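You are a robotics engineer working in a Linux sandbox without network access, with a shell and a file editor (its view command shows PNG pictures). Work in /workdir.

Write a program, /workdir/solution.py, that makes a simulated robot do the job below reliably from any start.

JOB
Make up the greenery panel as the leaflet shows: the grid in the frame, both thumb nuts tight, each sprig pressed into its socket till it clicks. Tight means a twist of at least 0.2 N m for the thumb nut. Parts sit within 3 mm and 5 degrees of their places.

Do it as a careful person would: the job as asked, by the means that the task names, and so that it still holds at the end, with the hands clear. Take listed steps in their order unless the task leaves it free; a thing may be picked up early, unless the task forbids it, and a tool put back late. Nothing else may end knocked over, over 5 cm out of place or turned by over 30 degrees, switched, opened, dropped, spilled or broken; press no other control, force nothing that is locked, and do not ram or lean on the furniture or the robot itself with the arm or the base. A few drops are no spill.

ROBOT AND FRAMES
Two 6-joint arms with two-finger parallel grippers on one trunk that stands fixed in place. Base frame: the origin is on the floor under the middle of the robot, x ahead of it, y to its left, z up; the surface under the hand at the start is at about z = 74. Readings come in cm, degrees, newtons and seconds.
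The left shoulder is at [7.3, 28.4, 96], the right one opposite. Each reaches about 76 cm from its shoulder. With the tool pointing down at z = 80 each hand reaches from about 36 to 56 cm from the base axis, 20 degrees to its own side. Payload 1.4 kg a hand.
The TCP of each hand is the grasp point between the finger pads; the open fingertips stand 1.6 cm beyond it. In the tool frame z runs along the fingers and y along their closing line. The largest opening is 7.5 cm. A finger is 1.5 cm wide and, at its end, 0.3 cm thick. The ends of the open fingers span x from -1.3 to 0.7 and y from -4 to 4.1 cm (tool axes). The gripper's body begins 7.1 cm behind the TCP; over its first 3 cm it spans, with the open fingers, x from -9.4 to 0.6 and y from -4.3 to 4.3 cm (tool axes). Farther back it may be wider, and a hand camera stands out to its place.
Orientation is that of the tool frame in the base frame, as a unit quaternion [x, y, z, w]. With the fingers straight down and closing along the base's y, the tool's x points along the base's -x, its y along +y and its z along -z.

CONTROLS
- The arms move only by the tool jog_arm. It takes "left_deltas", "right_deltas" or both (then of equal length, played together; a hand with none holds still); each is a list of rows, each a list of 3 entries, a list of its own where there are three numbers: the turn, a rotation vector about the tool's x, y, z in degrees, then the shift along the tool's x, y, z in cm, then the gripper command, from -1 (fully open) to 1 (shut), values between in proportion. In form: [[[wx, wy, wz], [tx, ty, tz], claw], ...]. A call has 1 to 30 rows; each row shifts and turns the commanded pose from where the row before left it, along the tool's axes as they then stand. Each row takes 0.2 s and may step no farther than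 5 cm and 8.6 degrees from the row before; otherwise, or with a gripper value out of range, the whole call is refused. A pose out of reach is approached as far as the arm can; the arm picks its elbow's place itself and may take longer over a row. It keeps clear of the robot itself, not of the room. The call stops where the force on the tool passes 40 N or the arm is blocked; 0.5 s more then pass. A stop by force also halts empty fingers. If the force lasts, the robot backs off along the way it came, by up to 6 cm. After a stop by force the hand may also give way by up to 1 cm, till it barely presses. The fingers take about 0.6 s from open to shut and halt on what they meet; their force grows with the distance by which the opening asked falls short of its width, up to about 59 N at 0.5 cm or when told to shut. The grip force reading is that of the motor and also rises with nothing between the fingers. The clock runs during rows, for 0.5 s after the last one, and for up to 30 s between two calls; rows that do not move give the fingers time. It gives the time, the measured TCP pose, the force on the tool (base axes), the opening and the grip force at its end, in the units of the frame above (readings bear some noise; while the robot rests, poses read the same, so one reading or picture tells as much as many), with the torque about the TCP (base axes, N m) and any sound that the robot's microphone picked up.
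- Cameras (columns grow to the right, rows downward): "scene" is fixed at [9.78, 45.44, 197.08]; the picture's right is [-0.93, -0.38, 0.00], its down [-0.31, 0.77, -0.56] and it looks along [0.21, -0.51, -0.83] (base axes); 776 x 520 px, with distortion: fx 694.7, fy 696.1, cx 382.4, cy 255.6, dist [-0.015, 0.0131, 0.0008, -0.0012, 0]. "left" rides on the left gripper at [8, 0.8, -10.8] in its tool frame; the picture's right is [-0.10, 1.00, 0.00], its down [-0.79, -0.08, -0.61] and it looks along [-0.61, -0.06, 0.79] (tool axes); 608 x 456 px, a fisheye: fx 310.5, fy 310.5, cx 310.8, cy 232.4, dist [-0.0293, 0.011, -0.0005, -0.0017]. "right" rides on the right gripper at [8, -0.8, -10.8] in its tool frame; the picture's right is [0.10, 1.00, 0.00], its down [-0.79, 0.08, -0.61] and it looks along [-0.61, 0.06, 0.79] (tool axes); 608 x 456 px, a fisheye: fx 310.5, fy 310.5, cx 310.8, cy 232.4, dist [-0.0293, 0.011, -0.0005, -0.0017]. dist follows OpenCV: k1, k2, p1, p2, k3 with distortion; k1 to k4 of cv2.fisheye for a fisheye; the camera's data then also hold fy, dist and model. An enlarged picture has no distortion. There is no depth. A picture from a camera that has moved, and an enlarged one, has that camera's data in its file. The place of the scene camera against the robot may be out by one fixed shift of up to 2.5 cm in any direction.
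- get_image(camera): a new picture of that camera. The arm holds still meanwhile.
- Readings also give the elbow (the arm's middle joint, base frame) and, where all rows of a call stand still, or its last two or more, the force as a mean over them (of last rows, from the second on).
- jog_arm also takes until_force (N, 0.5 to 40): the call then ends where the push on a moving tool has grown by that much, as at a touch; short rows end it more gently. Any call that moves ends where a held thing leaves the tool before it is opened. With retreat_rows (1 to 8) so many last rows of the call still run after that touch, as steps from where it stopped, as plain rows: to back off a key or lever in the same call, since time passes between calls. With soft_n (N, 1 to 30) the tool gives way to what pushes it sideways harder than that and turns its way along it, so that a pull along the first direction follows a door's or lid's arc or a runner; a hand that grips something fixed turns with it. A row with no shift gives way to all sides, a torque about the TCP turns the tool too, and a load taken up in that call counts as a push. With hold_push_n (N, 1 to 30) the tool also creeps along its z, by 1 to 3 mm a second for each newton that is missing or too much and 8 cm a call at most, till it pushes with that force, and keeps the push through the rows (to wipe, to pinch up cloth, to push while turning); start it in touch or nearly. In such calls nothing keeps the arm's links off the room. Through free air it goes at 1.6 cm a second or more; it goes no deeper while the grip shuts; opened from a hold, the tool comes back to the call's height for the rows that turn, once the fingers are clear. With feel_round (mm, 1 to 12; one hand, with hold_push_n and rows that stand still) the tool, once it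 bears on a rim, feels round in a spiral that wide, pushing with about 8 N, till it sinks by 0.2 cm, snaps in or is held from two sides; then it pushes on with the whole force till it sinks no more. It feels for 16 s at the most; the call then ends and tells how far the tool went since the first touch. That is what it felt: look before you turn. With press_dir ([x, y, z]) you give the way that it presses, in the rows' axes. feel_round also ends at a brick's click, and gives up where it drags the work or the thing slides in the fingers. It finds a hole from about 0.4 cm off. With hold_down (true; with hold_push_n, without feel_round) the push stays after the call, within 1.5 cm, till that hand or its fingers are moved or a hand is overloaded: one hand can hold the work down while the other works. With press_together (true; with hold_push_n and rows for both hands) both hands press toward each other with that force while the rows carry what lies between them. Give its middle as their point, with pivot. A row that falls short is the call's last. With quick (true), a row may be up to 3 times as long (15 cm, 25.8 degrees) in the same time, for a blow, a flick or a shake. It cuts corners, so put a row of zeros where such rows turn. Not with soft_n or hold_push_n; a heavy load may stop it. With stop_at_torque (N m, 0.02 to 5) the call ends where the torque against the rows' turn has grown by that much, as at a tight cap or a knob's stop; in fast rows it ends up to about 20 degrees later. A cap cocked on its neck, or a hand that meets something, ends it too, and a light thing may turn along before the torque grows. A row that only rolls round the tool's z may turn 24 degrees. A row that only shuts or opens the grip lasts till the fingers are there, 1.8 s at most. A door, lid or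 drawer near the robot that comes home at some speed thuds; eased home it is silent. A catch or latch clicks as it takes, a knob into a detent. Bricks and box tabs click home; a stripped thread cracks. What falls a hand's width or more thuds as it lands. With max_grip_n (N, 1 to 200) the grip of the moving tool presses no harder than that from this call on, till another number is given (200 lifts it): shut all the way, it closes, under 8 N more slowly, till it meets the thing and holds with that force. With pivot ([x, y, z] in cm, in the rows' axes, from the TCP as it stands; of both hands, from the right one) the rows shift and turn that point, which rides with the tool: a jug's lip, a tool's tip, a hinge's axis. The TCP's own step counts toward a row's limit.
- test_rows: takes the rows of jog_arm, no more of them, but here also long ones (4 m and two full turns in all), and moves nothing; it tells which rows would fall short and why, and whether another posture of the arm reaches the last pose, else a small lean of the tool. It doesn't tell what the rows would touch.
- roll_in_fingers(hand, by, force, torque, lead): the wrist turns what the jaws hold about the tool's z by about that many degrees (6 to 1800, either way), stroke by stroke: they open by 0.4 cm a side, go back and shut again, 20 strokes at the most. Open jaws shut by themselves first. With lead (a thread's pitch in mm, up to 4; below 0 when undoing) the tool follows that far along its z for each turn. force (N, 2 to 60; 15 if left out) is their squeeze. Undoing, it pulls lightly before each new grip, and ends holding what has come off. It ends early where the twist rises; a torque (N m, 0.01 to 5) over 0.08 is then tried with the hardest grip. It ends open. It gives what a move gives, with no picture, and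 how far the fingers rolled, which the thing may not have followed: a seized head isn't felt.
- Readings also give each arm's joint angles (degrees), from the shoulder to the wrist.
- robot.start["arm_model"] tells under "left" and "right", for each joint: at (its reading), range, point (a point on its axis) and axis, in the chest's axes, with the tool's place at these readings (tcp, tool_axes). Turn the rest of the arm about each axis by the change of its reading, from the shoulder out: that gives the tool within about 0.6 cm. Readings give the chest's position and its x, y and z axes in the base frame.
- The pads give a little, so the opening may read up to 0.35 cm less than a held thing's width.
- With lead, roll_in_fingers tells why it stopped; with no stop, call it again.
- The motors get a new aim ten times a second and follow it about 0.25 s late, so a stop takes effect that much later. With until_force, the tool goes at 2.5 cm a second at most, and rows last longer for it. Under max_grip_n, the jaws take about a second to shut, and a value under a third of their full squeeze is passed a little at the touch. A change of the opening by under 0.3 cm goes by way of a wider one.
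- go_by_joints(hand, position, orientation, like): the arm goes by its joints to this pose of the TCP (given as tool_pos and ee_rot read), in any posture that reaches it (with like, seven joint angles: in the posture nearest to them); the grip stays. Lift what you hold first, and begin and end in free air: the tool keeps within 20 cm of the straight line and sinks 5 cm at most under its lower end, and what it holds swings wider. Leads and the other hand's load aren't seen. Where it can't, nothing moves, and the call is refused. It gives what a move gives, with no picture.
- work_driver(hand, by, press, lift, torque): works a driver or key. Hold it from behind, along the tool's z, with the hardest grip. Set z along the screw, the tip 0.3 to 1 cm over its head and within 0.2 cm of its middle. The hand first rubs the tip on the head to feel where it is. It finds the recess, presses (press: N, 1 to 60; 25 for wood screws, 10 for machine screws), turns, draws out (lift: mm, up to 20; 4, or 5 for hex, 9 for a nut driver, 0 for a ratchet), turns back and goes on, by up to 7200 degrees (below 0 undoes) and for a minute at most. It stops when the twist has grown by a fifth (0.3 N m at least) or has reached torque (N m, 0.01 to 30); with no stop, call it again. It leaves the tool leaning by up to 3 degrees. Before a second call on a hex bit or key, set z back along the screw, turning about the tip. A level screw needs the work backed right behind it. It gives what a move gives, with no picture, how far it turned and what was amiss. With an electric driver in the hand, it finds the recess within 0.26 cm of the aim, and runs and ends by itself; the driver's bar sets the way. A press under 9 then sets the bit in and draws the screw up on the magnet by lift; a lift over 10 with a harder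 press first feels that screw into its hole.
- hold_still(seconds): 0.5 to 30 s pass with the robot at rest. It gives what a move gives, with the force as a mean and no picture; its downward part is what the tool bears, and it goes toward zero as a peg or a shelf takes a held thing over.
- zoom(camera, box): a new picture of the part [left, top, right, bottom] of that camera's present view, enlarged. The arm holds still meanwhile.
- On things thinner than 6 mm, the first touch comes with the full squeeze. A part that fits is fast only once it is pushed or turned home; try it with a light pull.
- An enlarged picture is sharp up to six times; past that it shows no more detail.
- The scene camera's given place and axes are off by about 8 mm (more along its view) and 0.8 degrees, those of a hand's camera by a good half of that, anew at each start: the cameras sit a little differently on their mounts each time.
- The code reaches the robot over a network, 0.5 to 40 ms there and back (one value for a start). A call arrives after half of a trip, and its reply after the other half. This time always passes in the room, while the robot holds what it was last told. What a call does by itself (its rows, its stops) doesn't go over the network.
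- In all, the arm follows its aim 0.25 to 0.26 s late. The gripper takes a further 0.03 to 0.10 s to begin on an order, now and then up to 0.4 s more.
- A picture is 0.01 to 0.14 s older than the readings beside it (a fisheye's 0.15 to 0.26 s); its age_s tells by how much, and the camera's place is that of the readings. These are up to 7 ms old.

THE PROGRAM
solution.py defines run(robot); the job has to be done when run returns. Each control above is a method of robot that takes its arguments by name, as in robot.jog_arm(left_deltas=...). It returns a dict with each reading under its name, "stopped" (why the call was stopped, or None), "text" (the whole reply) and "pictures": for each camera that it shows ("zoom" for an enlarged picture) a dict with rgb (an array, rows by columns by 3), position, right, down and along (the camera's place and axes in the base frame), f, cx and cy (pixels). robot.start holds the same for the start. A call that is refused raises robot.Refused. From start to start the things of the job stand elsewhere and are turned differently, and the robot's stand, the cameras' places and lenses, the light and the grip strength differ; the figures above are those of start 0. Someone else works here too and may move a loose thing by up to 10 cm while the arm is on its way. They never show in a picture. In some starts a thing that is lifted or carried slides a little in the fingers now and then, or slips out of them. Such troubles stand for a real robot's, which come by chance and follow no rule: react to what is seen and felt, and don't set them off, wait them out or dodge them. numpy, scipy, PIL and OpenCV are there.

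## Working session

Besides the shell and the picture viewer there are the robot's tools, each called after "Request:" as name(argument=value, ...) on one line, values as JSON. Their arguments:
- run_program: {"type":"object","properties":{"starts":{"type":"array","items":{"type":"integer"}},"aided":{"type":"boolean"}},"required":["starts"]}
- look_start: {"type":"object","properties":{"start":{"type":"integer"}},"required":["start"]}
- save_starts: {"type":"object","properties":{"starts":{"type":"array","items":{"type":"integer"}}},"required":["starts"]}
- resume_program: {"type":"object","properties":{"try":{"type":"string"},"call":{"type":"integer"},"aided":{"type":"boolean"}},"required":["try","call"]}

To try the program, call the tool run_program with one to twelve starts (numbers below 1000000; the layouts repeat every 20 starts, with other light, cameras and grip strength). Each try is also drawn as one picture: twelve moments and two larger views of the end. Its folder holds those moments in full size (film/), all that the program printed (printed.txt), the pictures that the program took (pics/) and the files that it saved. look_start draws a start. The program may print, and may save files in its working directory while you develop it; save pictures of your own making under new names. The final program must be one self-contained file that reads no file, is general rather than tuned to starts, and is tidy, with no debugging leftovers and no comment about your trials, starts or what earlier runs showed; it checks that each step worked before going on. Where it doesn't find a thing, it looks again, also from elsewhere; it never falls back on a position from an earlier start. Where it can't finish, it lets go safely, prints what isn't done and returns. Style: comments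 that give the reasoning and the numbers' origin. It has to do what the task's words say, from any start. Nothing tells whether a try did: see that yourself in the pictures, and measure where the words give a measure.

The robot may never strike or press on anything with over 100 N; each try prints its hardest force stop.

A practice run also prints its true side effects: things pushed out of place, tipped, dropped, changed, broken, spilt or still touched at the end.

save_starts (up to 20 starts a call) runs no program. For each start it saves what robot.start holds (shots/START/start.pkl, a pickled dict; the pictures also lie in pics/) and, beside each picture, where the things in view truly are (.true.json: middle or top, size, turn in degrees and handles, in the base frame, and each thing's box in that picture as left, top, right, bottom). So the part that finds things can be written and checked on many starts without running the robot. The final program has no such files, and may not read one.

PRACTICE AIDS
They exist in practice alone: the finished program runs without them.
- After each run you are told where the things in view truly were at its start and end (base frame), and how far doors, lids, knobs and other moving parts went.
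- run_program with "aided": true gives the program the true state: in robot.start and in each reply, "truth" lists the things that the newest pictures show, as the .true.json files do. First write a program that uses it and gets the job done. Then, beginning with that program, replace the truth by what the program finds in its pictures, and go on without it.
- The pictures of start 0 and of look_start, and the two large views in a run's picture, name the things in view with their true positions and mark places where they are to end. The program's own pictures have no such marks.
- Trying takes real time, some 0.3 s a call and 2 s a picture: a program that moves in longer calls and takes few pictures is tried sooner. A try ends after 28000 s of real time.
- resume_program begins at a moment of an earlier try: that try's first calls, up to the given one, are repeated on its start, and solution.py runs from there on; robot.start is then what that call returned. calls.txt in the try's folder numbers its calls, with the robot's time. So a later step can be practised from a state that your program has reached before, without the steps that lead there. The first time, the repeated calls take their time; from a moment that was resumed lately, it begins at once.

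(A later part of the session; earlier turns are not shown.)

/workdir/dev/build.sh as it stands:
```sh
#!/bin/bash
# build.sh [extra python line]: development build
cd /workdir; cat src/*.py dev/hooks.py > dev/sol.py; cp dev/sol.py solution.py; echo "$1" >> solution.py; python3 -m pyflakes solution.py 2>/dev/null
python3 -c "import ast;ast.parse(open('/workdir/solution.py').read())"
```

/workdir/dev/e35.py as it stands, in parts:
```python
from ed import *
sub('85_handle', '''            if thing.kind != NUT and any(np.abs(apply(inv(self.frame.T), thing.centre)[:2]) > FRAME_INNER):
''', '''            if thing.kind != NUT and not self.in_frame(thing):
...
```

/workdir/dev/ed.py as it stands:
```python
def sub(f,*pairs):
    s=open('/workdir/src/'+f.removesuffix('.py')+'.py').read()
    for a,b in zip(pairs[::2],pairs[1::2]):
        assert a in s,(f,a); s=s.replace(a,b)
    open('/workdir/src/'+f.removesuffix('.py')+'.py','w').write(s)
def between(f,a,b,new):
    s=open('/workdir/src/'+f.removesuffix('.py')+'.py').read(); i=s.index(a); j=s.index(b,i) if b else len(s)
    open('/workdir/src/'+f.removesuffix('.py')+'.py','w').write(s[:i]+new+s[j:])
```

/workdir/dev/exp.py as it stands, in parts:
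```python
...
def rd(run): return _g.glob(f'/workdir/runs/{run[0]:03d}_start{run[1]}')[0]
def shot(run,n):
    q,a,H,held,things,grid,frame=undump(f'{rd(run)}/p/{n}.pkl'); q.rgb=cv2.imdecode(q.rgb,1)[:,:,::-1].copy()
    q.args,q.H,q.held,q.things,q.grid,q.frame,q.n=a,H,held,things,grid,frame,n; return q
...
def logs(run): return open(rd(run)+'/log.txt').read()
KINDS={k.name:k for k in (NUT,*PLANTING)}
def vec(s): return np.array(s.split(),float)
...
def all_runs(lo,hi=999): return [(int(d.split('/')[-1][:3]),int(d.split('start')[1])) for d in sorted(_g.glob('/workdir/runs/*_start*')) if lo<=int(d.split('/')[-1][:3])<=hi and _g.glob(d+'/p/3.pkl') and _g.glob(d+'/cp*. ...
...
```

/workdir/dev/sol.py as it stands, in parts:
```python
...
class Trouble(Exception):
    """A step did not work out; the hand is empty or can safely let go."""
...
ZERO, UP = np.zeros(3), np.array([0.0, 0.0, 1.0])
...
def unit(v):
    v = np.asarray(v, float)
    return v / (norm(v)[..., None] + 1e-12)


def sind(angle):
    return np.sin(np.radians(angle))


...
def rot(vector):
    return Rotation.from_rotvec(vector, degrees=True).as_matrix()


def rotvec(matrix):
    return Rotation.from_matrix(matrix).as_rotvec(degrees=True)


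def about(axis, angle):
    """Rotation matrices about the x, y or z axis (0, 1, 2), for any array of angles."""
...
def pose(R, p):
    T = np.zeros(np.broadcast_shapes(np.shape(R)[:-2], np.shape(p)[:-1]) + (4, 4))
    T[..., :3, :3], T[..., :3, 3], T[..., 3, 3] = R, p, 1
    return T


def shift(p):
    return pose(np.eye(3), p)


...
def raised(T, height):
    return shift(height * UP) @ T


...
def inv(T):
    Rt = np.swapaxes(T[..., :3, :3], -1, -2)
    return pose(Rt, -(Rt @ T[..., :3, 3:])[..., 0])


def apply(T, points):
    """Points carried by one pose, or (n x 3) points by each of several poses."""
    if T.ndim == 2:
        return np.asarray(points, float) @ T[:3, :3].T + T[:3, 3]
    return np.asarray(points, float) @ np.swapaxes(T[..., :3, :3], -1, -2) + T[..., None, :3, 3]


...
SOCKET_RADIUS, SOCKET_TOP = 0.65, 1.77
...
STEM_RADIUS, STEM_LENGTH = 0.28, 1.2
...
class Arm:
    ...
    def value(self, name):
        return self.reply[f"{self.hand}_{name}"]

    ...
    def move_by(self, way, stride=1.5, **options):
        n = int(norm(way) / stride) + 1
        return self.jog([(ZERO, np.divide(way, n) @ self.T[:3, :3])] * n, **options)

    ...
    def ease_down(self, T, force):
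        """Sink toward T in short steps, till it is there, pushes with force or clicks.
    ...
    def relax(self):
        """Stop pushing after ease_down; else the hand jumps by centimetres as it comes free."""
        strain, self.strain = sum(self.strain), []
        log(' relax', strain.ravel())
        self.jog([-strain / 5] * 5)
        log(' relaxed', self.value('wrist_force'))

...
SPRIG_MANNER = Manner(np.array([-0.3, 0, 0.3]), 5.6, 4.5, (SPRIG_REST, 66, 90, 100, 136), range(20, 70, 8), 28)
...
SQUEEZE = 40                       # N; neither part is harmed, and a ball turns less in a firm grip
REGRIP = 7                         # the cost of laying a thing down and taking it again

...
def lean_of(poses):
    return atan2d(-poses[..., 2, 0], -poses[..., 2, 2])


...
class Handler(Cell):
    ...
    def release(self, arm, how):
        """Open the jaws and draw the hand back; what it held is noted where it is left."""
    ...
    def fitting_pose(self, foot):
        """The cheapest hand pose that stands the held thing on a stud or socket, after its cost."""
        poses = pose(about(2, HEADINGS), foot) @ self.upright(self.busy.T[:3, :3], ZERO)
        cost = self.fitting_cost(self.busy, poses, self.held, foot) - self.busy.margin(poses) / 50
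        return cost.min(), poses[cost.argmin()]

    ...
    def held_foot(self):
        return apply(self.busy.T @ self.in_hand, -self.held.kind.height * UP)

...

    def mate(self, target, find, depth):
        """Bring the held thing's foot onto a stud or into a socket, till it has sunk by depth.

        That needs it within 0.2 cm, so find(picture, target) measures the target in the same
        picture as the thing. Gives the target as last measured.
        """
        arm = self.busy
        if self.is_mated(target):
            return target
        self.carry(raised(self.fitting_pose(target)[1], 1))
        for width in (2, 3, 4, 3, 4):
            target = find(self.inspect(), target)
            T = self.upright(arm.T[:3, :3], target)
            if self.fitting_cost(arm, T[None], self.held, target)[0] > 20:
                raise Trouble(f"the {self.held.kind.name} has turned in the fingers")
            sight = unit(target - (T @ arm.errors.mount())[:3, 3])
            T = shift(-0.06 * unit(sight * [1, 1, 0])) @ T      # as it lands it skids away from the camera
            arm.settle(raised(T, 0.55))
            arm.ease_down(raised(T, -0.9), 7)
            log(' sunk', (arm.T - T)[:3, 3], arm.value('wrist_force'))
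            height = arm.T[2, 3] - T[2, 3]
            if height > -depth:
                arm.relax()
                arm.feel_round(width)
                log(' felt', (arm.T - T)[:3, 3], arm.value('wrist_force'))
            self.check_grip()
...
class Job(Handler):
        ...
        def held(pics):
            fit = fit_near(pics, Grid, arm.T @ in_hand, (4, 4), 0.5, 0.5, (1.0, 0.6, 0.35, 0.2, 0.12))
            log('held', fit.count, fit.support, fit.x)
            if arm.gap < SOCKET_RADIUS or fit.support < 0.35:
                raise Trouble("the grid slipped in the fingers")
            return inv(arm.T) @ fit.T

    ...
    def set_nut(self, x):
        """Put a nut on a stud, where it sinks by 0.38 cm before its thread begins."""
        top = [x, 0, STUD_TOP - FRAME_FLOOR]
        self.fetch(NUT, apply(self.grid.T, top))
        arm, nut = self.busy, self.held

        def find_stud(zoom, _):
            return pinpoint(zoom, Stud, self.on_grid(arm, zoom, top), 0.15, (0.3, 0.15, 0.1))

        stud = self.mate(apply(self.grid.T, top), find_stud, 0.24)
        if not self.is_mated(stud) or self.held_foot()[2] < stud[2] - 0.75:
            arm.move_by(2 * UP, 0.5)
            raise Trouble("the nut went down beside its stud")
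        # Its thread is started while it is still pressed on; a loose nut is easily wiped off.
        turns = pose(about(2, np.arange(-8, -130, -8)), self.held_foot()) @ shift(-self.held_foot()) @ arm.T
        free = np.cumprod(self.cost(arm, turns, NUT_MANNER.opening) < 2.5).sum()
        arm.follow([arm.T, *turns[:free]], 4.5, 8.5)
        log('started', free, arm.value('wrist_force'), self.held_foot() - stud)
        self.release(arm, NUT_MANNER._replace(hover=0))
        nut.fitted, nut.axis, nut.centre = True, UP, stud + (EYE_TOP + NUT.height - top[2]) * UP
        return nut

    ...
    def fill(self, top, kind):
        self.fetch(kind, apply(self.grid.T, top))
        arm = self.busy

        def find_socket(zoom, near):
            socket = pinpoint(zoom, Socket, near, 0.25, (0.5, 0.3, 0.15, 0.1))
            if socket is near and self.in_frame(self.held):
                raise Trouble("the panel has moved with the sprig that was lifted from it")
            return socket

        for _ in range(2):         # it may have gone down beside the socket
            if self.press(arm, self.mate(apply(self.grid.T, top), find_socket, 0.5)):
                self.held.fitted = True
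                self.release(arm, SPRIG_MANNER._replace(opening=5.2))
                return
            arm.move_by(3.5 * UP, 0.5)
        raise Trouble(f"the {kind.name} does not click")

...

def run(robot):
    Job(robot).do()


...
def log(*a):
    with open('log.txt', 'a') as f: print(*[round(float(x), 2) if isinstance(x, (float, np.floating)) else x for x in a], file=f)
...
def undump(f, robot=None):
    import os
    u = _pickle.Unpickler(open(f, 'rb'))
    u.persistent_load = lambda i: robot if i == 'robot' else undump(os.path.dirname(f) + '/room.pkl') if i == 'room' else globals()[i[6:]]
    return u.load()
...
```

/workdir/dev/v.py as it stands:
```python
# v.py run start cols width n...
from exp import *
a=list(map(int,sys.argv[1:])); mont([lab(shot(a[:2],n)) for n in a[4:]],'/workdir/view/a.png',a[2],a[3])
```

```bash
cd /workdir && awk '$1>=840 && $1<=875' runs/048_start154/trace.txt | cut -d' ' -f1,5- | cut -c1-130; sed -n '/== yellow sprig 4/,/TROUBLE/p' runs/048_start154/log.txt | head -42 | grep -A30 "^gap" | cut -c1-130; cd dev; python3 v.py 48 154 2 600 835 839
```

```text
840 [ 0.4  -0.24 -0.3 ] [-0.05 -0.13  0.61] -> [54.51, 2.35, 81.61] [2.8, 0.4, 0.6] [-0.01, 0.07, 0.0] 4.07 False False
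841 [0.04 0.22 0.06] [ 0.09 -0.04  0.13] -> [54.52, 2.33, 81.48] [-2.7, -1.1, 0.1] [-0.02, 0.03, 0.01] 4.07 False False
842 [ 0.1   0.18 -0.06] [ 0.08 -0.03  0.14] -> [54.66, 2.52, 81.34] [-3.4, -2.6, 0.4] [0.03, 0.02, 0.0] 4.07 False False
843 [-0.05  0.07  0.05] [ 0.2  -0.    0.05] -> [54.69, 2.48, 81.3] [1.7, -0.5, 4.5] [-0.04, 0.06, -0.01] 4.07 False False
844 [-0.08  0.13  0.07] [0.19 0.02 0.06] -> [54.7, 2.48, 81.24] [2.2, -0.1, 6.1] [-0.05, 0.09, -0.04] 4.07 False False
845 [-0.14  0.26  0.12] [0.19 0.02 0.06] -> [54.77, 2.4, 81.22] [0.8, -0.1, 4.7] [-0.05, 0.01, -0.01] 4.07 False False
846 [-0.13  0.36  0.05] [0.17 0.08 0.07] -> [54.76, 2.43, 81.19] [-3.6, -2.0, 4.7] [0.0, -0.01, 0.0] 4.07 False False
847 [-0.13  0.19  0.02] [0.19 0.08 0.06] -> [54.74, 2.44, 81.19] [2.1, 0.4, 7.1] [-0.04, 0.02, 0.01] 4.07 False False
848 [-0.14  0.42  0.15] [0.18 0.06 0.07] -> [54.73, 2.42, 81.12] [-4.3, -3.7, 5.6] [-0.01, 0.01, -0.02] 4.07 False False
849 [0.01 0.27 0.07] [0.19 0.07 0.06] -> [54.77, 2.51, 80.8] [-1.8, -0.9, 0.7] [0.12, -0.03, -0.01] 4.07 False False
850 [-0.08  0.36  0.2 ] [0.22 0.05 0.04] -> [54.8, 2.52, 80.62] [2.3, 1.5, 1.1] [0.06, -0.04, -0.03] 4.07 False False
851 [-0.08  0.52  0.24] [0.23 0.07 0.03] -> [54.76, 2.53, 80.56] [2.8, 1.2, 0.1] [0.09, -0.05, 0.0] 4.07 False False
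852 [-0.23  0.34  0.25] [0.22 0.04 0.04] -> [54.86, 2.4, 80.5] [0.0, 0.6, 1.3] [0.06, -0.07, -0.01] 4.07 False False
853 [-0.17  0.31  0.13] [0.19 0.13 0.06] -> [54.81, 2.44, 80.3] [6.7, 4.1, -0.3] [0.08, -0.09, -0.02] 4.07 False False
854 [-0.26  0.5   0.2 ] [0.15 0.04 0.09] -> [54.8, 2.42, 80.19] [-0.2, 0.9, 1.7] [0.06, -0.09, 0.0] 4.07 False False
855 [-0.14  0.26  0.12] [0.18 0.1  0.06] -> [54.76, 2.44, 80.14] [0.2, 0.7, 0.4] [0.11, -0.11, 0.03] 4.07 False False
856 [-0.17  0.09  0.12] [ 0.09 -0.02  0.13] -> [54.84, 2.38, 80.0] [-2.3, -0.3, 1.6] [0.06, -0.09, -0.02] 4.07 False False
857 [-0.18  0.1   0.06] [0.08 0.04 0.14] -> [54.76, 2.55, 79.96] [3.4, 2.4, 6.3] [0.01, -0.04, 0.05] 4.07 False False
858 [-0.05  0.07  0.18] [ 0.13 -0.05  0.1 ] -> [54.82, 2.47, 79.93] [-1.0, -0.1, 3.7] [0.05, -0.06, 0.01] 4.07 False False
859 [ 0.01 -0.12  0.03] [0.12 0.01 0.11] -> [54.8, 2.49, 79.91] [4.0, 0.6, 9.4] [-0.03, -0.05, 0.0] 4.07 False False
860 [ 0.22  0.19 -0.07] [ 0.11 -0.03  0.12] -> [54.78, 2.52, 79.88] [1.1, 0.4, 8.1] [0.0, -0.02, -0.02] 4.07 False False
861 [ 0.16  0.16 -0.05] [ 0.13 -0.03  0.1 ] -> [54.78, 2.45, 79.82] [1.1, 0.4, 10.7] [-0.02, -0.05, -0.02] 4.07 False False
862 [ 0.22  0.19 -0.07] [ 0.1  -0.01  0.13] -> [54.74, 2.52, 79.81] [2.2, -0.8, 12.3] [-0.03, -0.03, 0.02] 4.07 False False
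863 [ 0.08  0.28 -0.09] [ 0.12 -0.05  0.11] -> [54.78, 2.48, 79.8] [-1.4, -0.7, 10.8] [0.03, -0.02, -0.01] 4.07 False False
864 [ 0.13  0.15 -0.14] [ 0.11 -0.02  0.12] -> [54.75, 2.55, 79.75] [0.7, -0.5, 14.2] [-0.02, 0.03, -0.05] 4.07 False False
865 [ 0.08  0.11 -0.12] [ 0.13 -0.05  0.1 ] -> [54.76, 2.51, 79.71] [-2.6, -2.4, 14.1] [0.0, -0.05, 0.0] 4.07 False False
866 [ 0.05  0.19 -0.08] [ 0.12 -0.03  0.11] -> [54.76, 2.51, 79.66] [-3.1, -2.4, 15.0] [-0.06, 0.04, -0.04] 4.07 False False
867 [ 0.05  0.19 -0.08] [ 0.12 -0.03  0.11] -> [54.75, 2.56, 79.62] [-3.9, -3.0, 17.6] [-0.02, 0.02, -0.04] 4.07 False False
868 [ 0.02  0.08 -0.1 ] [ 0.14 -0.04  0.09] -> [54.79, 2.53, 79.59] [-4.9, -2.7, 18.2] [-0.09, 0.03, 0.02] 4.07 False False
869 [ 0.02  0.08 -0.1 ] [0.15 0.01 0.09] -> [54.8, 2.55, 79.58] [-2.0, -2.0, 20.5] [-0.06, 0.1, 0.01] 4.07 False False
870 [ 0.79 -6.34 -1.19] [-3.35 -0.6  -0.78] -> [55.06, 2.8, 80.0] [-1.6, -0.9, 4.7] [-0.02, 0.03, 0.03] 4.07 False False
871 [0. 0. 0.] [0. 0. 0.] -> [55.09, 2.76, 80.07] [-1.9, -0.9, -0.3] [-0.01, -0.02, -0.01] 4.68 False False
872 [ 0.18  1.45 -0.07] [ 0.51  0.09 -0.05] -> [54.62, 2.38, 79.33] [2.4, 1.7, -0.8] [-0.04, 0.06, -0.02] 4.68 False False
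873 [-0.08 -0.36 -0.1 ] [-0.39 -0.09 -0.3 ] -> [54.73, 2.41, 79.69] [-2.2, -1.5, -1.6] [0.04, -0.05, 0.0] 4.68 False False
874 [0. 0. 0.] [0. 0. 0.] -> [54.72, 2.43, 79.68] [-3.0, -2.2, -0.3] [0.04, 0.0, -0.02] 0.0 False False
875 [0. 0. 0.] [0. 0. 0.] -> [54.69, 2.4, 79.6] [-2.3, -1.6, 0.9] [0.01, -0.02, 0.01] 5.58 False False
gap 4.18 [-0.22  0.05  0.32]
  #540 zoom
 inhand 31 0.6 [ 0.    0.    0.   -0.04  0.    0.  ]
 inhand 44 0.98 [ 0.38 -0.76 -0.55  0.01 -0.    0.03]
  #543 zoom
 inhand 21 0.4 [ 0.    0.    0.   -0.03  0.    0.  ]
 inhand 37 0.82 [-0.12 -0.31  0.11  0.02 -0.    0.03]
 socket 59 0.75 [ 0.18 -0.13  0.01]
 sunk [ 0.02  0.02 -0.97] [3.1, -0.6, 2.6]
 press [ 0.15  0.19 -0.61] [-0.97  0.03  0.93] 51 [7.4, -0.5, 1.3] False 31
 relax [-0.28  6.9  -2.81  3.17 -0.6  -0.37]
 relaxed [0.1, -0.2, -1.7]
  #578 zoom
 inhand 24 0.45 [ 0.    0.    0.   -0.02  0.    0.01]
 inhand 39 0.87 [ 0.03 -0.24 -0.06  0.01  0.    0.01]
 socket 65 0.86 [-0.06  0.02 -0.01]
 sunk [0.18 0.17 0.04] [-0.8, -0.6, 7.0]
 relax [ 0.53  3.28 -1.64  1.4  -0.6  -0.09]
 relaxed [-1.8, -1.4, 1.5]
 felt [ 0.81  0.38 -1.47] [-0.8, -0.7, 5.5]
 press [ 0.26  0.14 -0.59] [-0.2  -0.93  0.49] 50 [-2.5, -1.0, 17.0] False 14
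 relax [-0.18  5.56 -0.49  2.36 -0.38 -0.22]
 relaxed [-0.1, 0.1, 9.3]
TROUBLE the yellow sprig does not click
== yellow sprig 4 392.3 998.1
  #627 look
  #630 look
  #633 look
  #636 look
perch 0.53 [-0.17  0.01  0.04] [0.14 0.12 0.54] [0. 0. 0.]
```

View /workdir/view/a.png

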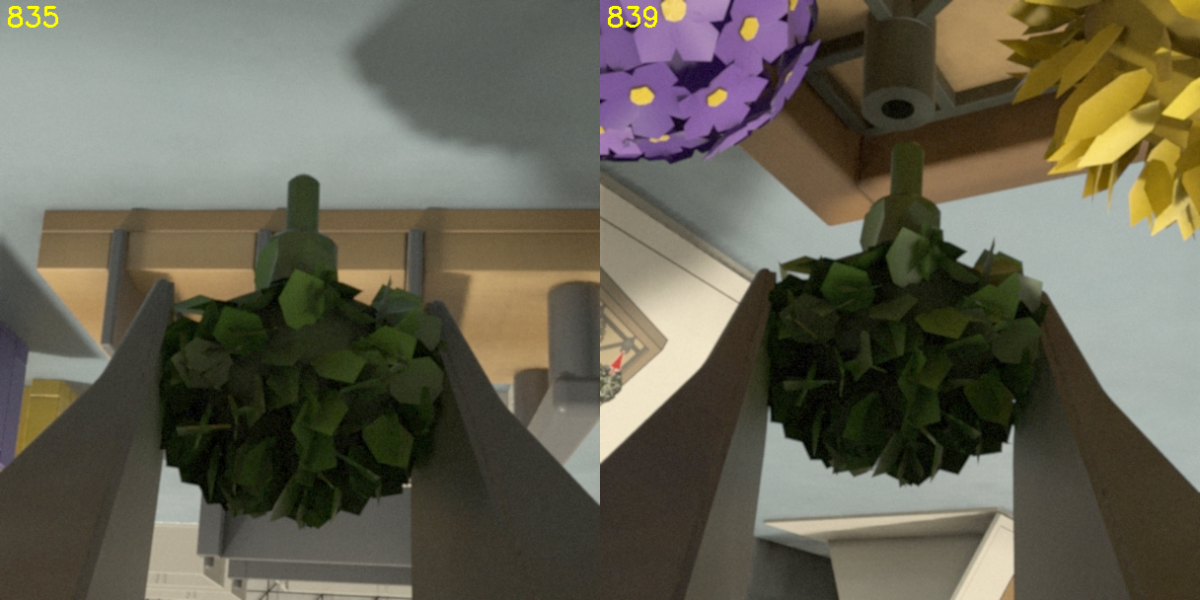

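```bash
cd /workdir/dev && cat > t47.py <<'EOF'
from exp import *
rows=[]
for run in all_runs(41):
    txt=logs(run)
    if 'TILT' in txt: continue
    L=txt.splitlines(); step='';z=None;tr=False
    for i,l in enumerate(L):
        if l.startswith('=='): step=l
        if 'pop' in l: tr=True
        m=re.match(r'  #(\d+) zoom',l)
        if m: z=int(m[1])
        m=re.match(r' sunk \[(.*?)\]',l)
        if m and 'sprig' in step and not tr:
            s=vec(m[1]); nxt=[x for x in L[i+1:i+12] if not x.startswith('  ') and 'relax' not in x]+['','','','']
            felt=nxt[0].startswith(' felt'); f=vec(re.match(r' felt \[(.*?)\]',nxt[0])[1]) if felt else None
            if felt: nxt=nxt[1:]
            res='rim' if nxt[0].startswith(' RIM') else 'ok' if 'True' in nxt[0] else 'FAIL'
            try: p=shot(run,z)
            except Exception: continue
            T=p.arm.T; fw=unit(T[:3,2]*[1,1,0]); B=np.array([fw,np.cross(UP,fw),UP])
            rows.append((run,z,res,float(lean_of(T)),B@s,None if f is None else B@f))
for r in rows:
    if r[5] is not None or r[2]!='ok': print(r[0],r[1],r[2],round(r[3]),r[4],r[5])
for lo,hi in((0,32),(32,40),(40,70)):
    a=np.array([r[4] for r in rows if r[2]=='ok' and r[5] is None and lo<r[3]<=hi]); print(lo,hi,len(a),a.mean(0),a.std(0))
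EOF
timeout 550 python3 t47.py
```

```text
(41, 84) 426 FAIL 21 [ 0.07 -0.04 -0.05] [ 0.3   0.03 -1.11]
(41, 94) 624 FAIL 52 [-0.   -0.17 -0.97] None
(41, 94) 654 FAIL 52 [ 0.1  -0.02 -0.94] None
(41, 98) 810 FAIL 59 [-0.12  0.12 -0.85] None
(42, 103) 1174 FAIL 21 [-0.04 -0.01 -0.95] None
(42, 103) 1197 FAIL 21 [-0.   -0.02 -0.86] None
(42, 103) 1507 FAIL 18 [ 0.01 -0.01 -1.  ] None
(42, 103) 1528 FAIL 18 [-0.06 -0.01 -1.03] None
(42, 105) 1161 FAIL 42 [ 0.03 -0.02 -0.88] None
(42, 105) 1185 FAIL 42 [ 0.05  0.01 -0.91] None
(42, 105) 1792 FAIL 20 [ 0.02  0.05 -0.89] None
(42, 105) 1813 FAIL 20 [-0.03 -0.11 -0.89] None
(42, 106) 1528 FAIL 14 [ 0.07 -0.22 -0.9 ] None
(42, 106) 1569 FAIL 13 [ 0.11 -0.12 -0.87] None
(43, 108) 723 FAIL 45 [-0.06 -0.03 -0.94] None
(43, 108) 744 FAIL 45 [-0.09 -0.02 -0.9 ] None
(43, 111) 508 FAIL 29 [-0.05 -0.05 -1.04] None
(43, 111) 528 FAIL 29 [ 0.06  0.06 -0.92] None
(44, 124) 1024 ok 28 [ 0.06  0.03 -0.19] [-0.02  0.03 -1.11]
(44, 127) 693 rim 27 [ 0.16 -0.05 -0.1 ] [ 0.18 -0.17 -0.13]
(44, 127) 773 FAIL 28 [-0.03  0.03 -0.93] None
(44, 127) 798 FAIL 28 [ 0.01  0.04 -0.97] None
(44, 128) 755 rim 27 [0.1  0.13 0.14] [ 0.05 -0.08  0.2 ]
(44, 128) 876 FAIL 26 [ 0.07  0.03 -0.23] [ 0.24  0.07 -1.16]
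(44, 129) 384 ok 35 [-0.05 -0.03 -0.13] [-0.14 -0.03 -1.05]
(46, 151) 488 ok 42 [-0.01  0.02 -0.21] [-0.1  -0.04 -1.12]
(46, 152) 589 ok 50 [ 0.1   0.03 -0.19] [-0.06  0.01 -1.14]
(46, 153) 486 FAIL 19 [-0.01 -0.01 -0.94] None
(46, 153) 513 FAIL 19 [ 0.04 -0.04 -0.95] None
(46, 154) 463 ok 27 [-0.    0.06 -0.11] [-0.15  0.02 -1.05]
(46, 154) 540 FAIL 52 [ 0.05 -0.02 -0.88] None
(46, 155) 740 ok 27 [ 0.01 -0.04 -0.03] [-0.38 -0.2  -0.74]
(46, 156) 704 ok 21 [ 0.23 -0.01 -0.37] [ 0.15 -0.4  -1.39]
(46, 158) 476 FAIL 20 [ 0.05  0.02 -0.92] None
(46, 159) 969 rim 50 [ 0.15 -0.03 -0.14] [-0.69  0.02 -0.12]
(46, 159) 996 FAIL 45 [ 0.16 -0.09  0.07] [ 0.09  0.36 -0.98]
(46, 159) 1040 FAIL 46 [ 0.19 -0.11 -0.14] [ 0.    0.44 -0.88]
(48, 140) 426 ok 51 [ 0.11 -0.05 -0.06] [-0.14 -0.14 -1.11]
(48, 140) 731 ok 51 [ 0.    0.01 -0.21] [-0.11  0.01 -1.09]
(48, 140) 773 rim 43 [ 0.12 -0.13  0.01] [ 0.02 -0.01  0.02]
(48, 141) 634 ok 51 [ 0.15  0.06 -0.34] [ 0.07  0.11 -1.17]
(48, 141) 762 ok 52 [-0.04  0.01 -0.16] [-0.18 -0.02 -1.1 ]
(48, 141) 843 ok 51 [ 0.06 -0.05 -0.14] [-0.29 -0.05 -1.42]
(48, 154) 412 rim 27 [0.04 0.02 0.1 ] [ 0.1  -0.16  0.11]
(48, 154) 543 FAIL 52 [ 0.02  0.02 -0.97] None
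(48, 154) 578 FAIL 51 [0.18 0.17 0.04] [ 0.81  0.37 -1.47]
(48, 154) 839 FAIL 36 [ 0.18 -0.13 -0.86] None
(48, 159) 404 FAIL 50 [-0.   -0.15 -0.92] None
(48, 159) 444 FAIL 50 [ 0.12  0.01 -0.11] [ 0.01 -0.05 -0.92]
(48, 159) 734 ok 59 [ 0.08 -0.03 -0.09] [-0.   -0.02 -1.14]
(48, 159) 1047 ok 43 [ 0.04  0.16 -0.09] [-0.17  0.11 -1.06]
(48, 159) 1082 FAIL 59 [ 0.17 -0.06 -0.21] [ 1.05 -0.35 -1.64]
(48, 159) 1113 FAIL 58 [ 0.15 -0.   -0.16] [ 0.95 -0.18 -1.62]
0 32 316 [ 0.02  0.01 -0.94] [0.05 0.04 0.06]
32 40 41 [ 0.01  0.01 -0.94] [0.05 0.05 0.06]
40 70 55 [ 0.04  0.01 -0.93] [0.05 0.04 0.08]
```

```bash
cd /workdir/dev && cat exp.py | head -50; grep -n "def cost" -A28 ../src/80_cell.py; grep -n "def pinpoint" -A14 ../src/*.py
```

```text
from util import *
def survey(robot):
    arms={h:Arm(robot,h) for h in SIDE}; pics={h:[] for h in SIDE}
    for h,a in arms.items():
        s=SIDE[h]
        st=[(50,22,96,-20,0),(45,36,104,25,25),(20,36,104,-30,20),(0,22,96,25,0),(-15,37,104,20,28),(-40,34,104,-10,15),(-35,22,96,-15,0)]
        for az,r,z,hd,ln in st:
            a.follow(a.sweep(a.T,a.station(s*az,r,z,s*hd,ln)),4.5,8.5); a.jog([(ZERO,ZERO)]); pics[h].append(a.look())
    return arms,pics
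def strip(o):
    if isinstance(o,Picture):
        for k in ('smooth','colours','clear'): o.__dict__.pop(k,None)
        o.masks={}
class P(pickle.Pickler):
    def persistent_id(s,o):
        strip(o)
        return 'robot' if o is s.robot and o is not None else None
def save(o,f,robot=None):
    with open(f,'wb') as fh: p=P(fh); p.robot=robot; p.dump(o)
def restore(f,robot=None):
    u=pickle.Unpickler(open(f,'rb')); u.persistent_load=lambda i:robot; return u.load()
def say(arm,tag=''):
    r=arm.reply; h=arm.hand
    extra=[l for l in r['text'].split('\n') if not l.startswith(('left_','right_','chest','time_s'))]
    print(tag,'t',r['time_s'],'p',arm.T[:3,3],'F',r.get(h+'_mean force',r[h+'_wrist_force']),'M',r[h+'_moment'],'gap',arm.gap,r[h+'_grasp_force'],'|',' '.join(extra)[:420])
def d6(T): return np.r_[rotvec(T[:3,:3]),T[:3,3]]
def job1(robot):
    J=restore('/workdir/runs/007_start1/job.pkl',robot); J2,D=restore('/workdir/runs/009_start1/d.pkl')
    for a in J.arms: a.errors.values=np.r_[a.errors.values,0,0,0]
    arm=J.arms[1]; J.grid=Panel(Grid,J.frame.T,74.9)
    for e in D['panel']: e[0].arm=arm; J.sight(e[0],J.grid)
    J.calibration.solve()
    K={k.name:k for k in (NUT,*PLANTING)}
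    for t in J.things: t.kind=K[t.kind.name]
    return J,arm
import glob as _g
def rd(run): return _g.glob(f'/workdir/runs/{run[0]:03d}_start{run[1]}')[0]
def shot(run,n):
    q,a,H,held,things,grid,frame=undump(f'{rd(run)}/p/{n}.pkl'); q.rgb=cv2.imdecode(q.rgb,1)[:,:,::-1].copy()
    q.args,q.H,q.held,q.things,q.grid,q.frame,q.n=a,H,held,things,grid,frame,n; return q
def lab(p,im=None):
    im=show(p) if im is None else im; cv2.putText(im,str(p.n),(6,26),0,.9,(0,255,255),2); return im
def over(im,p,shape,T,col=(0,0,255),r=1.5): return dots(im,p.project(apply(T,shape.outline(apply(inv(T),p.T[:3,3]))[:,0])),col,r)
import re
def logs(run): return open(rd(run)+'/log.txt').read()
KINDS={k.name:k for k in (NUT,*PLANTING)}
def vec(s): return np.array(s.split(),float)
def locs(run):
    """(kind, centre, axis, zoom numbers) for each 'located' line"""
    out=[];z=[]
140:    def cost(self, arm, poses, gap, ignore=None):
141-        """0 for a pose that is easy to reach and well clear of all things; about 10 where it would touch."""
142-        margin = arm.margin(poses)
143-        cost, able = np.full(margin.shape, np.inf), margin > 0
144-        if able.any():
145-            lack = np.maximum(1.0 - self.clearance(arm, poses[able], gap, ignore), 0)
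146-            cost[able] = 10 * lack ** 2 + 30 * np.maximum(lack - 1, 0) + 4 * np.maximum(1 - margin[able] / 15, 0) ** 2
147-        for T in self.blocked:     # these poses have failed before
148-            cost += 10 * np.maximum(1 - norm(norm((poses - T) * [1, 1, 1, 0.1])), 0)
149-        return cost
150-
151-    def travel(self, arm, goal, load=None):
152-        """Go to the goal, with the other arm out of the way; load holds points of what is carried."""
153-        if self.busy not in (None, arm):
154-            self.rest(self.busy)
155-        self.busy = arm
156-        for _ in range(2):         # an arm that only fell short may get there from a little farther in
157-            stopped = arm.follow(self.route(arm, goal, load), 4.0)["stopped"] or arm.pause()["stopped"]
158-            if not stopped and arm.is_at(goal):
159-                return
160-            log('SHORT', goal[:3, 3], arm.T[:3, 3], arm.q, inverse(arm.hand, goal))
161-            arm.shy()
162-            if stopped:
163-                break
164-        self.blocked.append(goal)
165-        raise Trouble(f"the {arm.hand} hand did not get to its place")
166-
167-    def route(self, arm, goal, load):
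168-        """Poses that lead up, 1.5 cm or more over all that stands on the way, and down to the goal."""
../src/50_fit.py:107:def pinpoint(pic, shape, near, level, reaches):
../src/50_fit.py-108-    """Where an upright thing of known height stands; near, if the picture does not show it."""
../src/50_fit.py-109-    fit = fit_near([pic], shape, shift(near), (0, 0), level, 0.04, reaches)
../src/50_fit.py-110-    log(' ' + shape.__name__.lower(), fit.count, fit.support, fit.x[3:])
../src/50_fit.py-111-    return fit.T[:3, 3] if fit.support > 0.35 else near
../src/50_fit.py-112-
../src/50_fit.py-113-
../src/50_fit.py-114-class Fingers:
../src/50_fit.py-115-    """The outline of the open fingers' last 2.5 cm, in the tool frame."""
../src/50_fit.py-116-    swell = 0.0
../src/50_fit.py-117-    TIP = np.array([0.7, 0.0, 1.6])     # midway between the corners nearest the camera
../src/50_fit.py-118-    # Each edge: its ends, with y counted from the pad, and its outward side.
../src/50_fit.py-119-    EDGES = [((0.7, 0.33, 1.3), (0.7, 0.78, -1.1), (0, 1, 0)), ((0.7, 0.1, 1.62), (0.7, 0.2, 1.62), (0.8, 0, 0.6)),
../src/50_fit.py-120-             ((0.6, 0, 1.51), (-0.3, 0, 1.45), (0, -1, 0)), ((-0.42, 0, 1.33), (-2.0, 0, -0.62), (0, -1, 0))]
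../src/50_fit.py-121-
```

```bash
cd /workdir/dev && cat > t48.py <<'EOF'
from exp import *
run=(48,144)
J,_,_=undump(rd(run)+'/cp12.pkl')
for n in (481,525,571):
    p=shot(run,n)
    for t in p.things+[p.held]: t.kind=KINDS[t.kind.name]
    J.things,J.grid,J.held,J.busy,J.in_hand=p.things,p.grid,p.held,p.arm,p.H
    foot=apply(J.grid.T,[0,0,SOCKET_TOP])
    for a in (-8,-4,0,2,4,6,8):
        J.in_hand=p.H@pose(about(1,0),ZERO); J.in_hand=pose(about(1,a)@p.H[:3,:3],p.H[:3,3])
        c,T=J.fitting_pose(foot); print(n,a,round(c,2),lean_of(T).round(1),foot)
EOF
python3 t48.py
```

```text
481 -8 3.67 19.9 [44.67 -8.8  76.67]
481 -4 -0.09 23.9 [44.67 -8.8  76.67]
481 0 -0.54 27.9 [44.67 -8.8  76.67]
481 2 -0.51 29.9 [44.67 -8.8  76.67]
481 4 -0.47 31.9 [44.67 -8.8  76.67]
481 6 -0.42 33.9 [44.67 -8.8  76.67]
481 8 -0.37 35.9 [44.67 -8.8  76.67]
525 -8 3.86 19.7 [44.67 -8.8  76.67]
525 -4 -0.06 23.7 [44.67 -8.8  76.67]
525 0 -0.51 27.7 [44.67 -8.8  76.67]
525 2 -0.51 29.7 [44.67 -8.8  76.67]
525 4 -0.46 31.7 [44.67 -8.8  76.67]
525 6 -0.41 33.7 [44.67 -8.8  76.67]
525 8 -0.36 35.7 [44.67 -8.8  76.67]
571 -8 3.53 19.5 [44.67 -8.8  76.67]
571 -4 -0.06 23.5 [44.67 -8.8  76.67]
571 0 -0.51 27.5 [44.67 -8.8  76.67]
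571 2 -0.53 29.5 [44.67 -8.8  76.67]
571 4 -0.48 31.5 [44.67 -8.8  76.67]
571 6 -0.43 33.5 [44.67 -8.8  76.67]
571 8 -0.38 35.5 [44.67 -8.8  76.67]
```

```bash
cd /workdir/dev && cat >> t48.py <<'EOF'
upright=Handler.upright
def my_upright(job, R, foot):
    T = upright(job, R, foot); foot = np.asarray(foot, float)
    return pose(rot(T[:3, 1] * 8), foot) @ shift(-foot) @ T
Handler.upright=my_upright; J.in_hand=p.H
c,T=J.fitting_pose(foot); print('hook',c,lean_of(T))
EOF
python3 t48.py | tail -1
```

```text
hook inf 19.527272811763698
```

```bash
cd /workdir/dev && cat > e37.py <<'EOF'
from ed import *
between('90_job', '        for _ in range(2):         # it may have gone down beside the socket', 'def run(robot):', '''        for skid in (SKID, 2 * SKID):      # a stem that misses mostly goes down behind the socket
            if self.press(arm, self.mate(apply(self.grid.T, top), find_socket, 0.5, skid)):
                self.held.fitted = True
                self.release(arm, SPRIG_MANNER._replace(opening=5.2))
                return
            arm.move_by(3.5 * UP, 0.5)
        raise Trouble(f"the {kind.name} does not click")

    def press(self, arm, socket):
        """Press the held sprig home; True if it has clicked, which takes about 7 N, more if the stem rubs."""
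        home = self.upright(arm.T[:3, :3], [*self.held_foot()[:2], socket[2] - STEM_LENGTH])
        arm.ease_down(raised(home, -0.6), 18)
        log(' press', (arm.T - home)[:3, 3], rotvec((inv(home) @ arm.T)[:3, :3]), int(lean_of(home)), arm.value('wrist_force'), arm.clicked, len(arm.strain))
        arm.relax()
        return arm.clicked


''')
sub('90_job', 'find_stud, 0.24)', 'find_stud, 0.24, SKID)')
sub('85_handle', 'def mate(self, target, find, depth):', 'def mate(self, target, find, depth, skid):',
 '            T = shift(-0.06 * unit(sight * [1, 1, 0])) @ T      # as it lands it skids away from the camera\n',
 '            T = shift(-skid * sind(lean_of(T)) * unit(sight * [1, 1, 0])) @ T\n',
 'REGRIP = 7 ', "SKID = 0.2                         # a landing foot skids away from the camera by this times the lean's sine\nREGRIP = 7 ")
EOF
python3 e37.py && python3 final.py && cd .. && sed -n '1,140p' src/80_cell.py
```

```text
unused arg find_stud _
2350 lines
# ---------------------------------------------------------------------------
# The work cell: looking round, choosing grips and travelling
# ---------------------------------------------------------------------------

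# Where the hands look from: azimuth, radius, height, heading and lean, for the right arm; the
# left one mirrors them. The far ones pass over the leaflets. The last is the place of rest.
LOOKOUTS = [(50, 22, 96, -20, 0), (45, 36, 104, 25, 25), (20, 36, 104, -30, 20), (0, 22, 96, 25, 0),
            (-15, 37, 104, 20, 28), (-40, 34, 104, -10, 15), (-35, 22, 96, -15, 0)]
HEADINGS = np.arange(-180.0, 180.0, 10.0)


class Cell:
    def __init__(self, robot):
        self.robot = robot
        self.arms = [Arm(robot, hand) for hand in SIDE]
        self.calibration = Calibration(self.arms)
        self.frame = self.grid = self.loose_grid = self.room = self.busy = None
        self.things, self.sockets, self.blocked, self.tours = [], [], [], 0

    @property
    def planted(self):
        return [thing for thing in self.things if thing.fitted and thing.kind != NUT]

    def twins(self, thing):
        """The fitted things that could be mistaken for it."""
        return [other for other in self.things
                if other.fitted and other is not thing and other.kind.colour == thing.kind.colour]

    def in_frame(self, thing):
        return all(np.abs(apply(inv(self.frame.T), thing.centre)[:2]) < FRAME_INNER)

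    # -- Looking round ------------------------------------------------------

    def lookout(self, arm, azimuth, radius, z, heading, lean):
        return arm.station(SIDE[arm.hand] * azimuth, radius, z, SIDE[arm.hand] * heading, lean)

    def tour(self, arm):
        """A picture from each lookout. The hand is turned a little differently on each tour."""
        pics, self.tours = [], self.tours + 1
        for azimuth, radius, z, heading, lean in LOOKOUTS:
            goal = self.lookout(arm, azimuth, radius, z, heading + 20 * sind(50 * max(self.tours - 2, 0)), lean)
            arm.follow(arm.reachable(arm.sweep(arm.T, goal)), 4.5, 8.5)
            arm.pause()
            pics.append(arm.look())
        return pics

    def survey(self):
        """Look over the table, calibrate cameras and arms, and note where everything stands."""
        pics, self.calibration = [], Calibration(self.arms)
        for arm in sorted(self.arms, key=lambda arm: abs(arm.T[1, 3])):     # the one in the middle makes way
            own = self.tour(arm)
            arm.errors.mount_at_tips = find_mount(arm.hand, own)
            pics += own
        self.grid, self.frame = (self.find_panel(pics, shape) for shape in (Grid, Frame))
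        self.calibration.solve()
        self.calibration = Calibration(self.arms)      # once more, now that the cameras are known better
        for panel, pic in itertools.product((self.grid, self.frame), pics):
            self.sight(pic, panel)
        self.calibration.solve()
        self.things = [Thing(kind, place) for kind in (NUT, *PLANTING)
                       for score, place in find_heads(pics, kind)[:kind.count] if score > LIKELY]
        log_heads(pics)
        self.room, self.loose_grid = Room(pics, self.things, self.frame.T), self.grid.T

    def find_panel(self, pics, shape):
        fits = list(filter(None, (seek_panel(pic, shape, [match_from_above(pic, shape, TABLE)]) for pic in pics)))
        if not fits:
            raise Trouble(f"the {shape.__name__.lower()} is nowhere to be seen")
        panel = Panel(shape, max(fits, key=lambda fit: fit.count * fit.support).T, TABLE)
        for pic in pics:
            fit = seek_panel(pic, shape, [match_from_above(pic, shape, TABLE, panel.T)])
            if fit:
                self.sight(pic, panel, fit.T)
        return panel

    def sight(self, pic, panel, guess=None):
        guess = panel.T if guess is None else guess
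        fit = fit_panel(pic, panel.shape, guess, (0.8, 0.5, 0.3, 0.2)) or fit_panel(pic, panel.shape, guess)
        if fit:
            self.calibration.add(pic, panel, fit)
        return fit

    def calibrate(self, pics, panel):
        for pic in pics:
            fit = self.sight(pic, panel)
            log('study', fit and fit.support, fit and fit.x)
            if fit:
                self.calibration.solve()

    def views(self, arm, target, distance, count, leans=(-15, 0, 15, 30, 45)):
        """Pictures of a point from count sides, as different as the arm can manage."""
        arm.set_gap(FULL_GAP)
        R = hand_axes(*lattice(HEADINGS, leans).T)
        for away in distance * np.array([1, 1.25, 1.5]):     # from farther off, a far point has more sides in reach
            # The fingers hide the picture's lower half, so the point is put 18 degrees above its middle.
            poses = pose(R, target - R @ apply(arm.errors.mount(), away * np.array([0, -sind(18), cosd(18)])))
            cost = self.cost(arm, raised(poses, -2), FULL_GAP)
            poses = poses[cost < min(cost.min() + 1, 10)]
            shown = 1.05 - self.hidden(arm, poses, target, 4)
            if shown.sum() >= 6:
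                break
        novelty = 10 - norm((poses - arm.T)[:, :3, :3]).sum(1)     # the first view is the nearest
        for taken in range(count if len(poses) else 0):
            T = poses[np.argmax(novelty * shown)]
            novelty = np.minimum(norm((poses - T)[:, :3, :3]) @ [1, 0, 2], novelty if taken else np.inf)
            self.travel(arm, T)
            yield arm.look()

    def hidden(self, arm, poses, target, width=0.1):
        """For each pose, the share of a target of this width that things hide from the hand's camera."""
        line = np.linspace(poses[..., :3, :] @ arm.errors.mount()[:, 3], target, 20)[:-3]
        hidden = self.room.distance(line) < 0.3
        for thing in self.things:
            if norm((thing.centre - target)[:2]) > 1:
                hidden = np.maximum(hidden, above(thing.kind.radius + 0.8, norm(line - thing.centre), width))
        return hidden.max(0)

    def look_round(self):
        """New pictures of the whole table from both arms."""
        pics = []
        for arm in self.arms:
            arm.set_gap(FULL_GAP)
            self.travel(arm, self.lookout(arm, *LOOKOUTS[0]))
            pics += self.tour(arm)
        return pics

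    # -- Choosing poses and travelling --------------------------------------

    def clearance(self, arm, poses, gap, ignore=None):
        """The least distance between the hand and anything else, for each pose."""
        points, room = hand_points(arm.hand, gap)
        points = apply(poses, points)
        distance = np.minimum(self.room.distance(points), points[..., 2] - TABLE + 0.4)
        for centre, radius in sum((thing.balls() for thing in self.things if thing is not ignore), self.sockets):
            offset = points - centre
            offset[..., 2] = np.maximum(offset[..., 2], 0)     # the hand comes and goes from above
            distance = np.minimum(distance, norm(offset) - radius)
        return (distance - room).min(-1)

    def cost(self, arm, poses, gap, ignore=None):
```

```bash
cd /workdir/dev && cp ../solution.py final_049.py && ./build.sh "STEP_CALLS=700"
```

```text
(no output)
```

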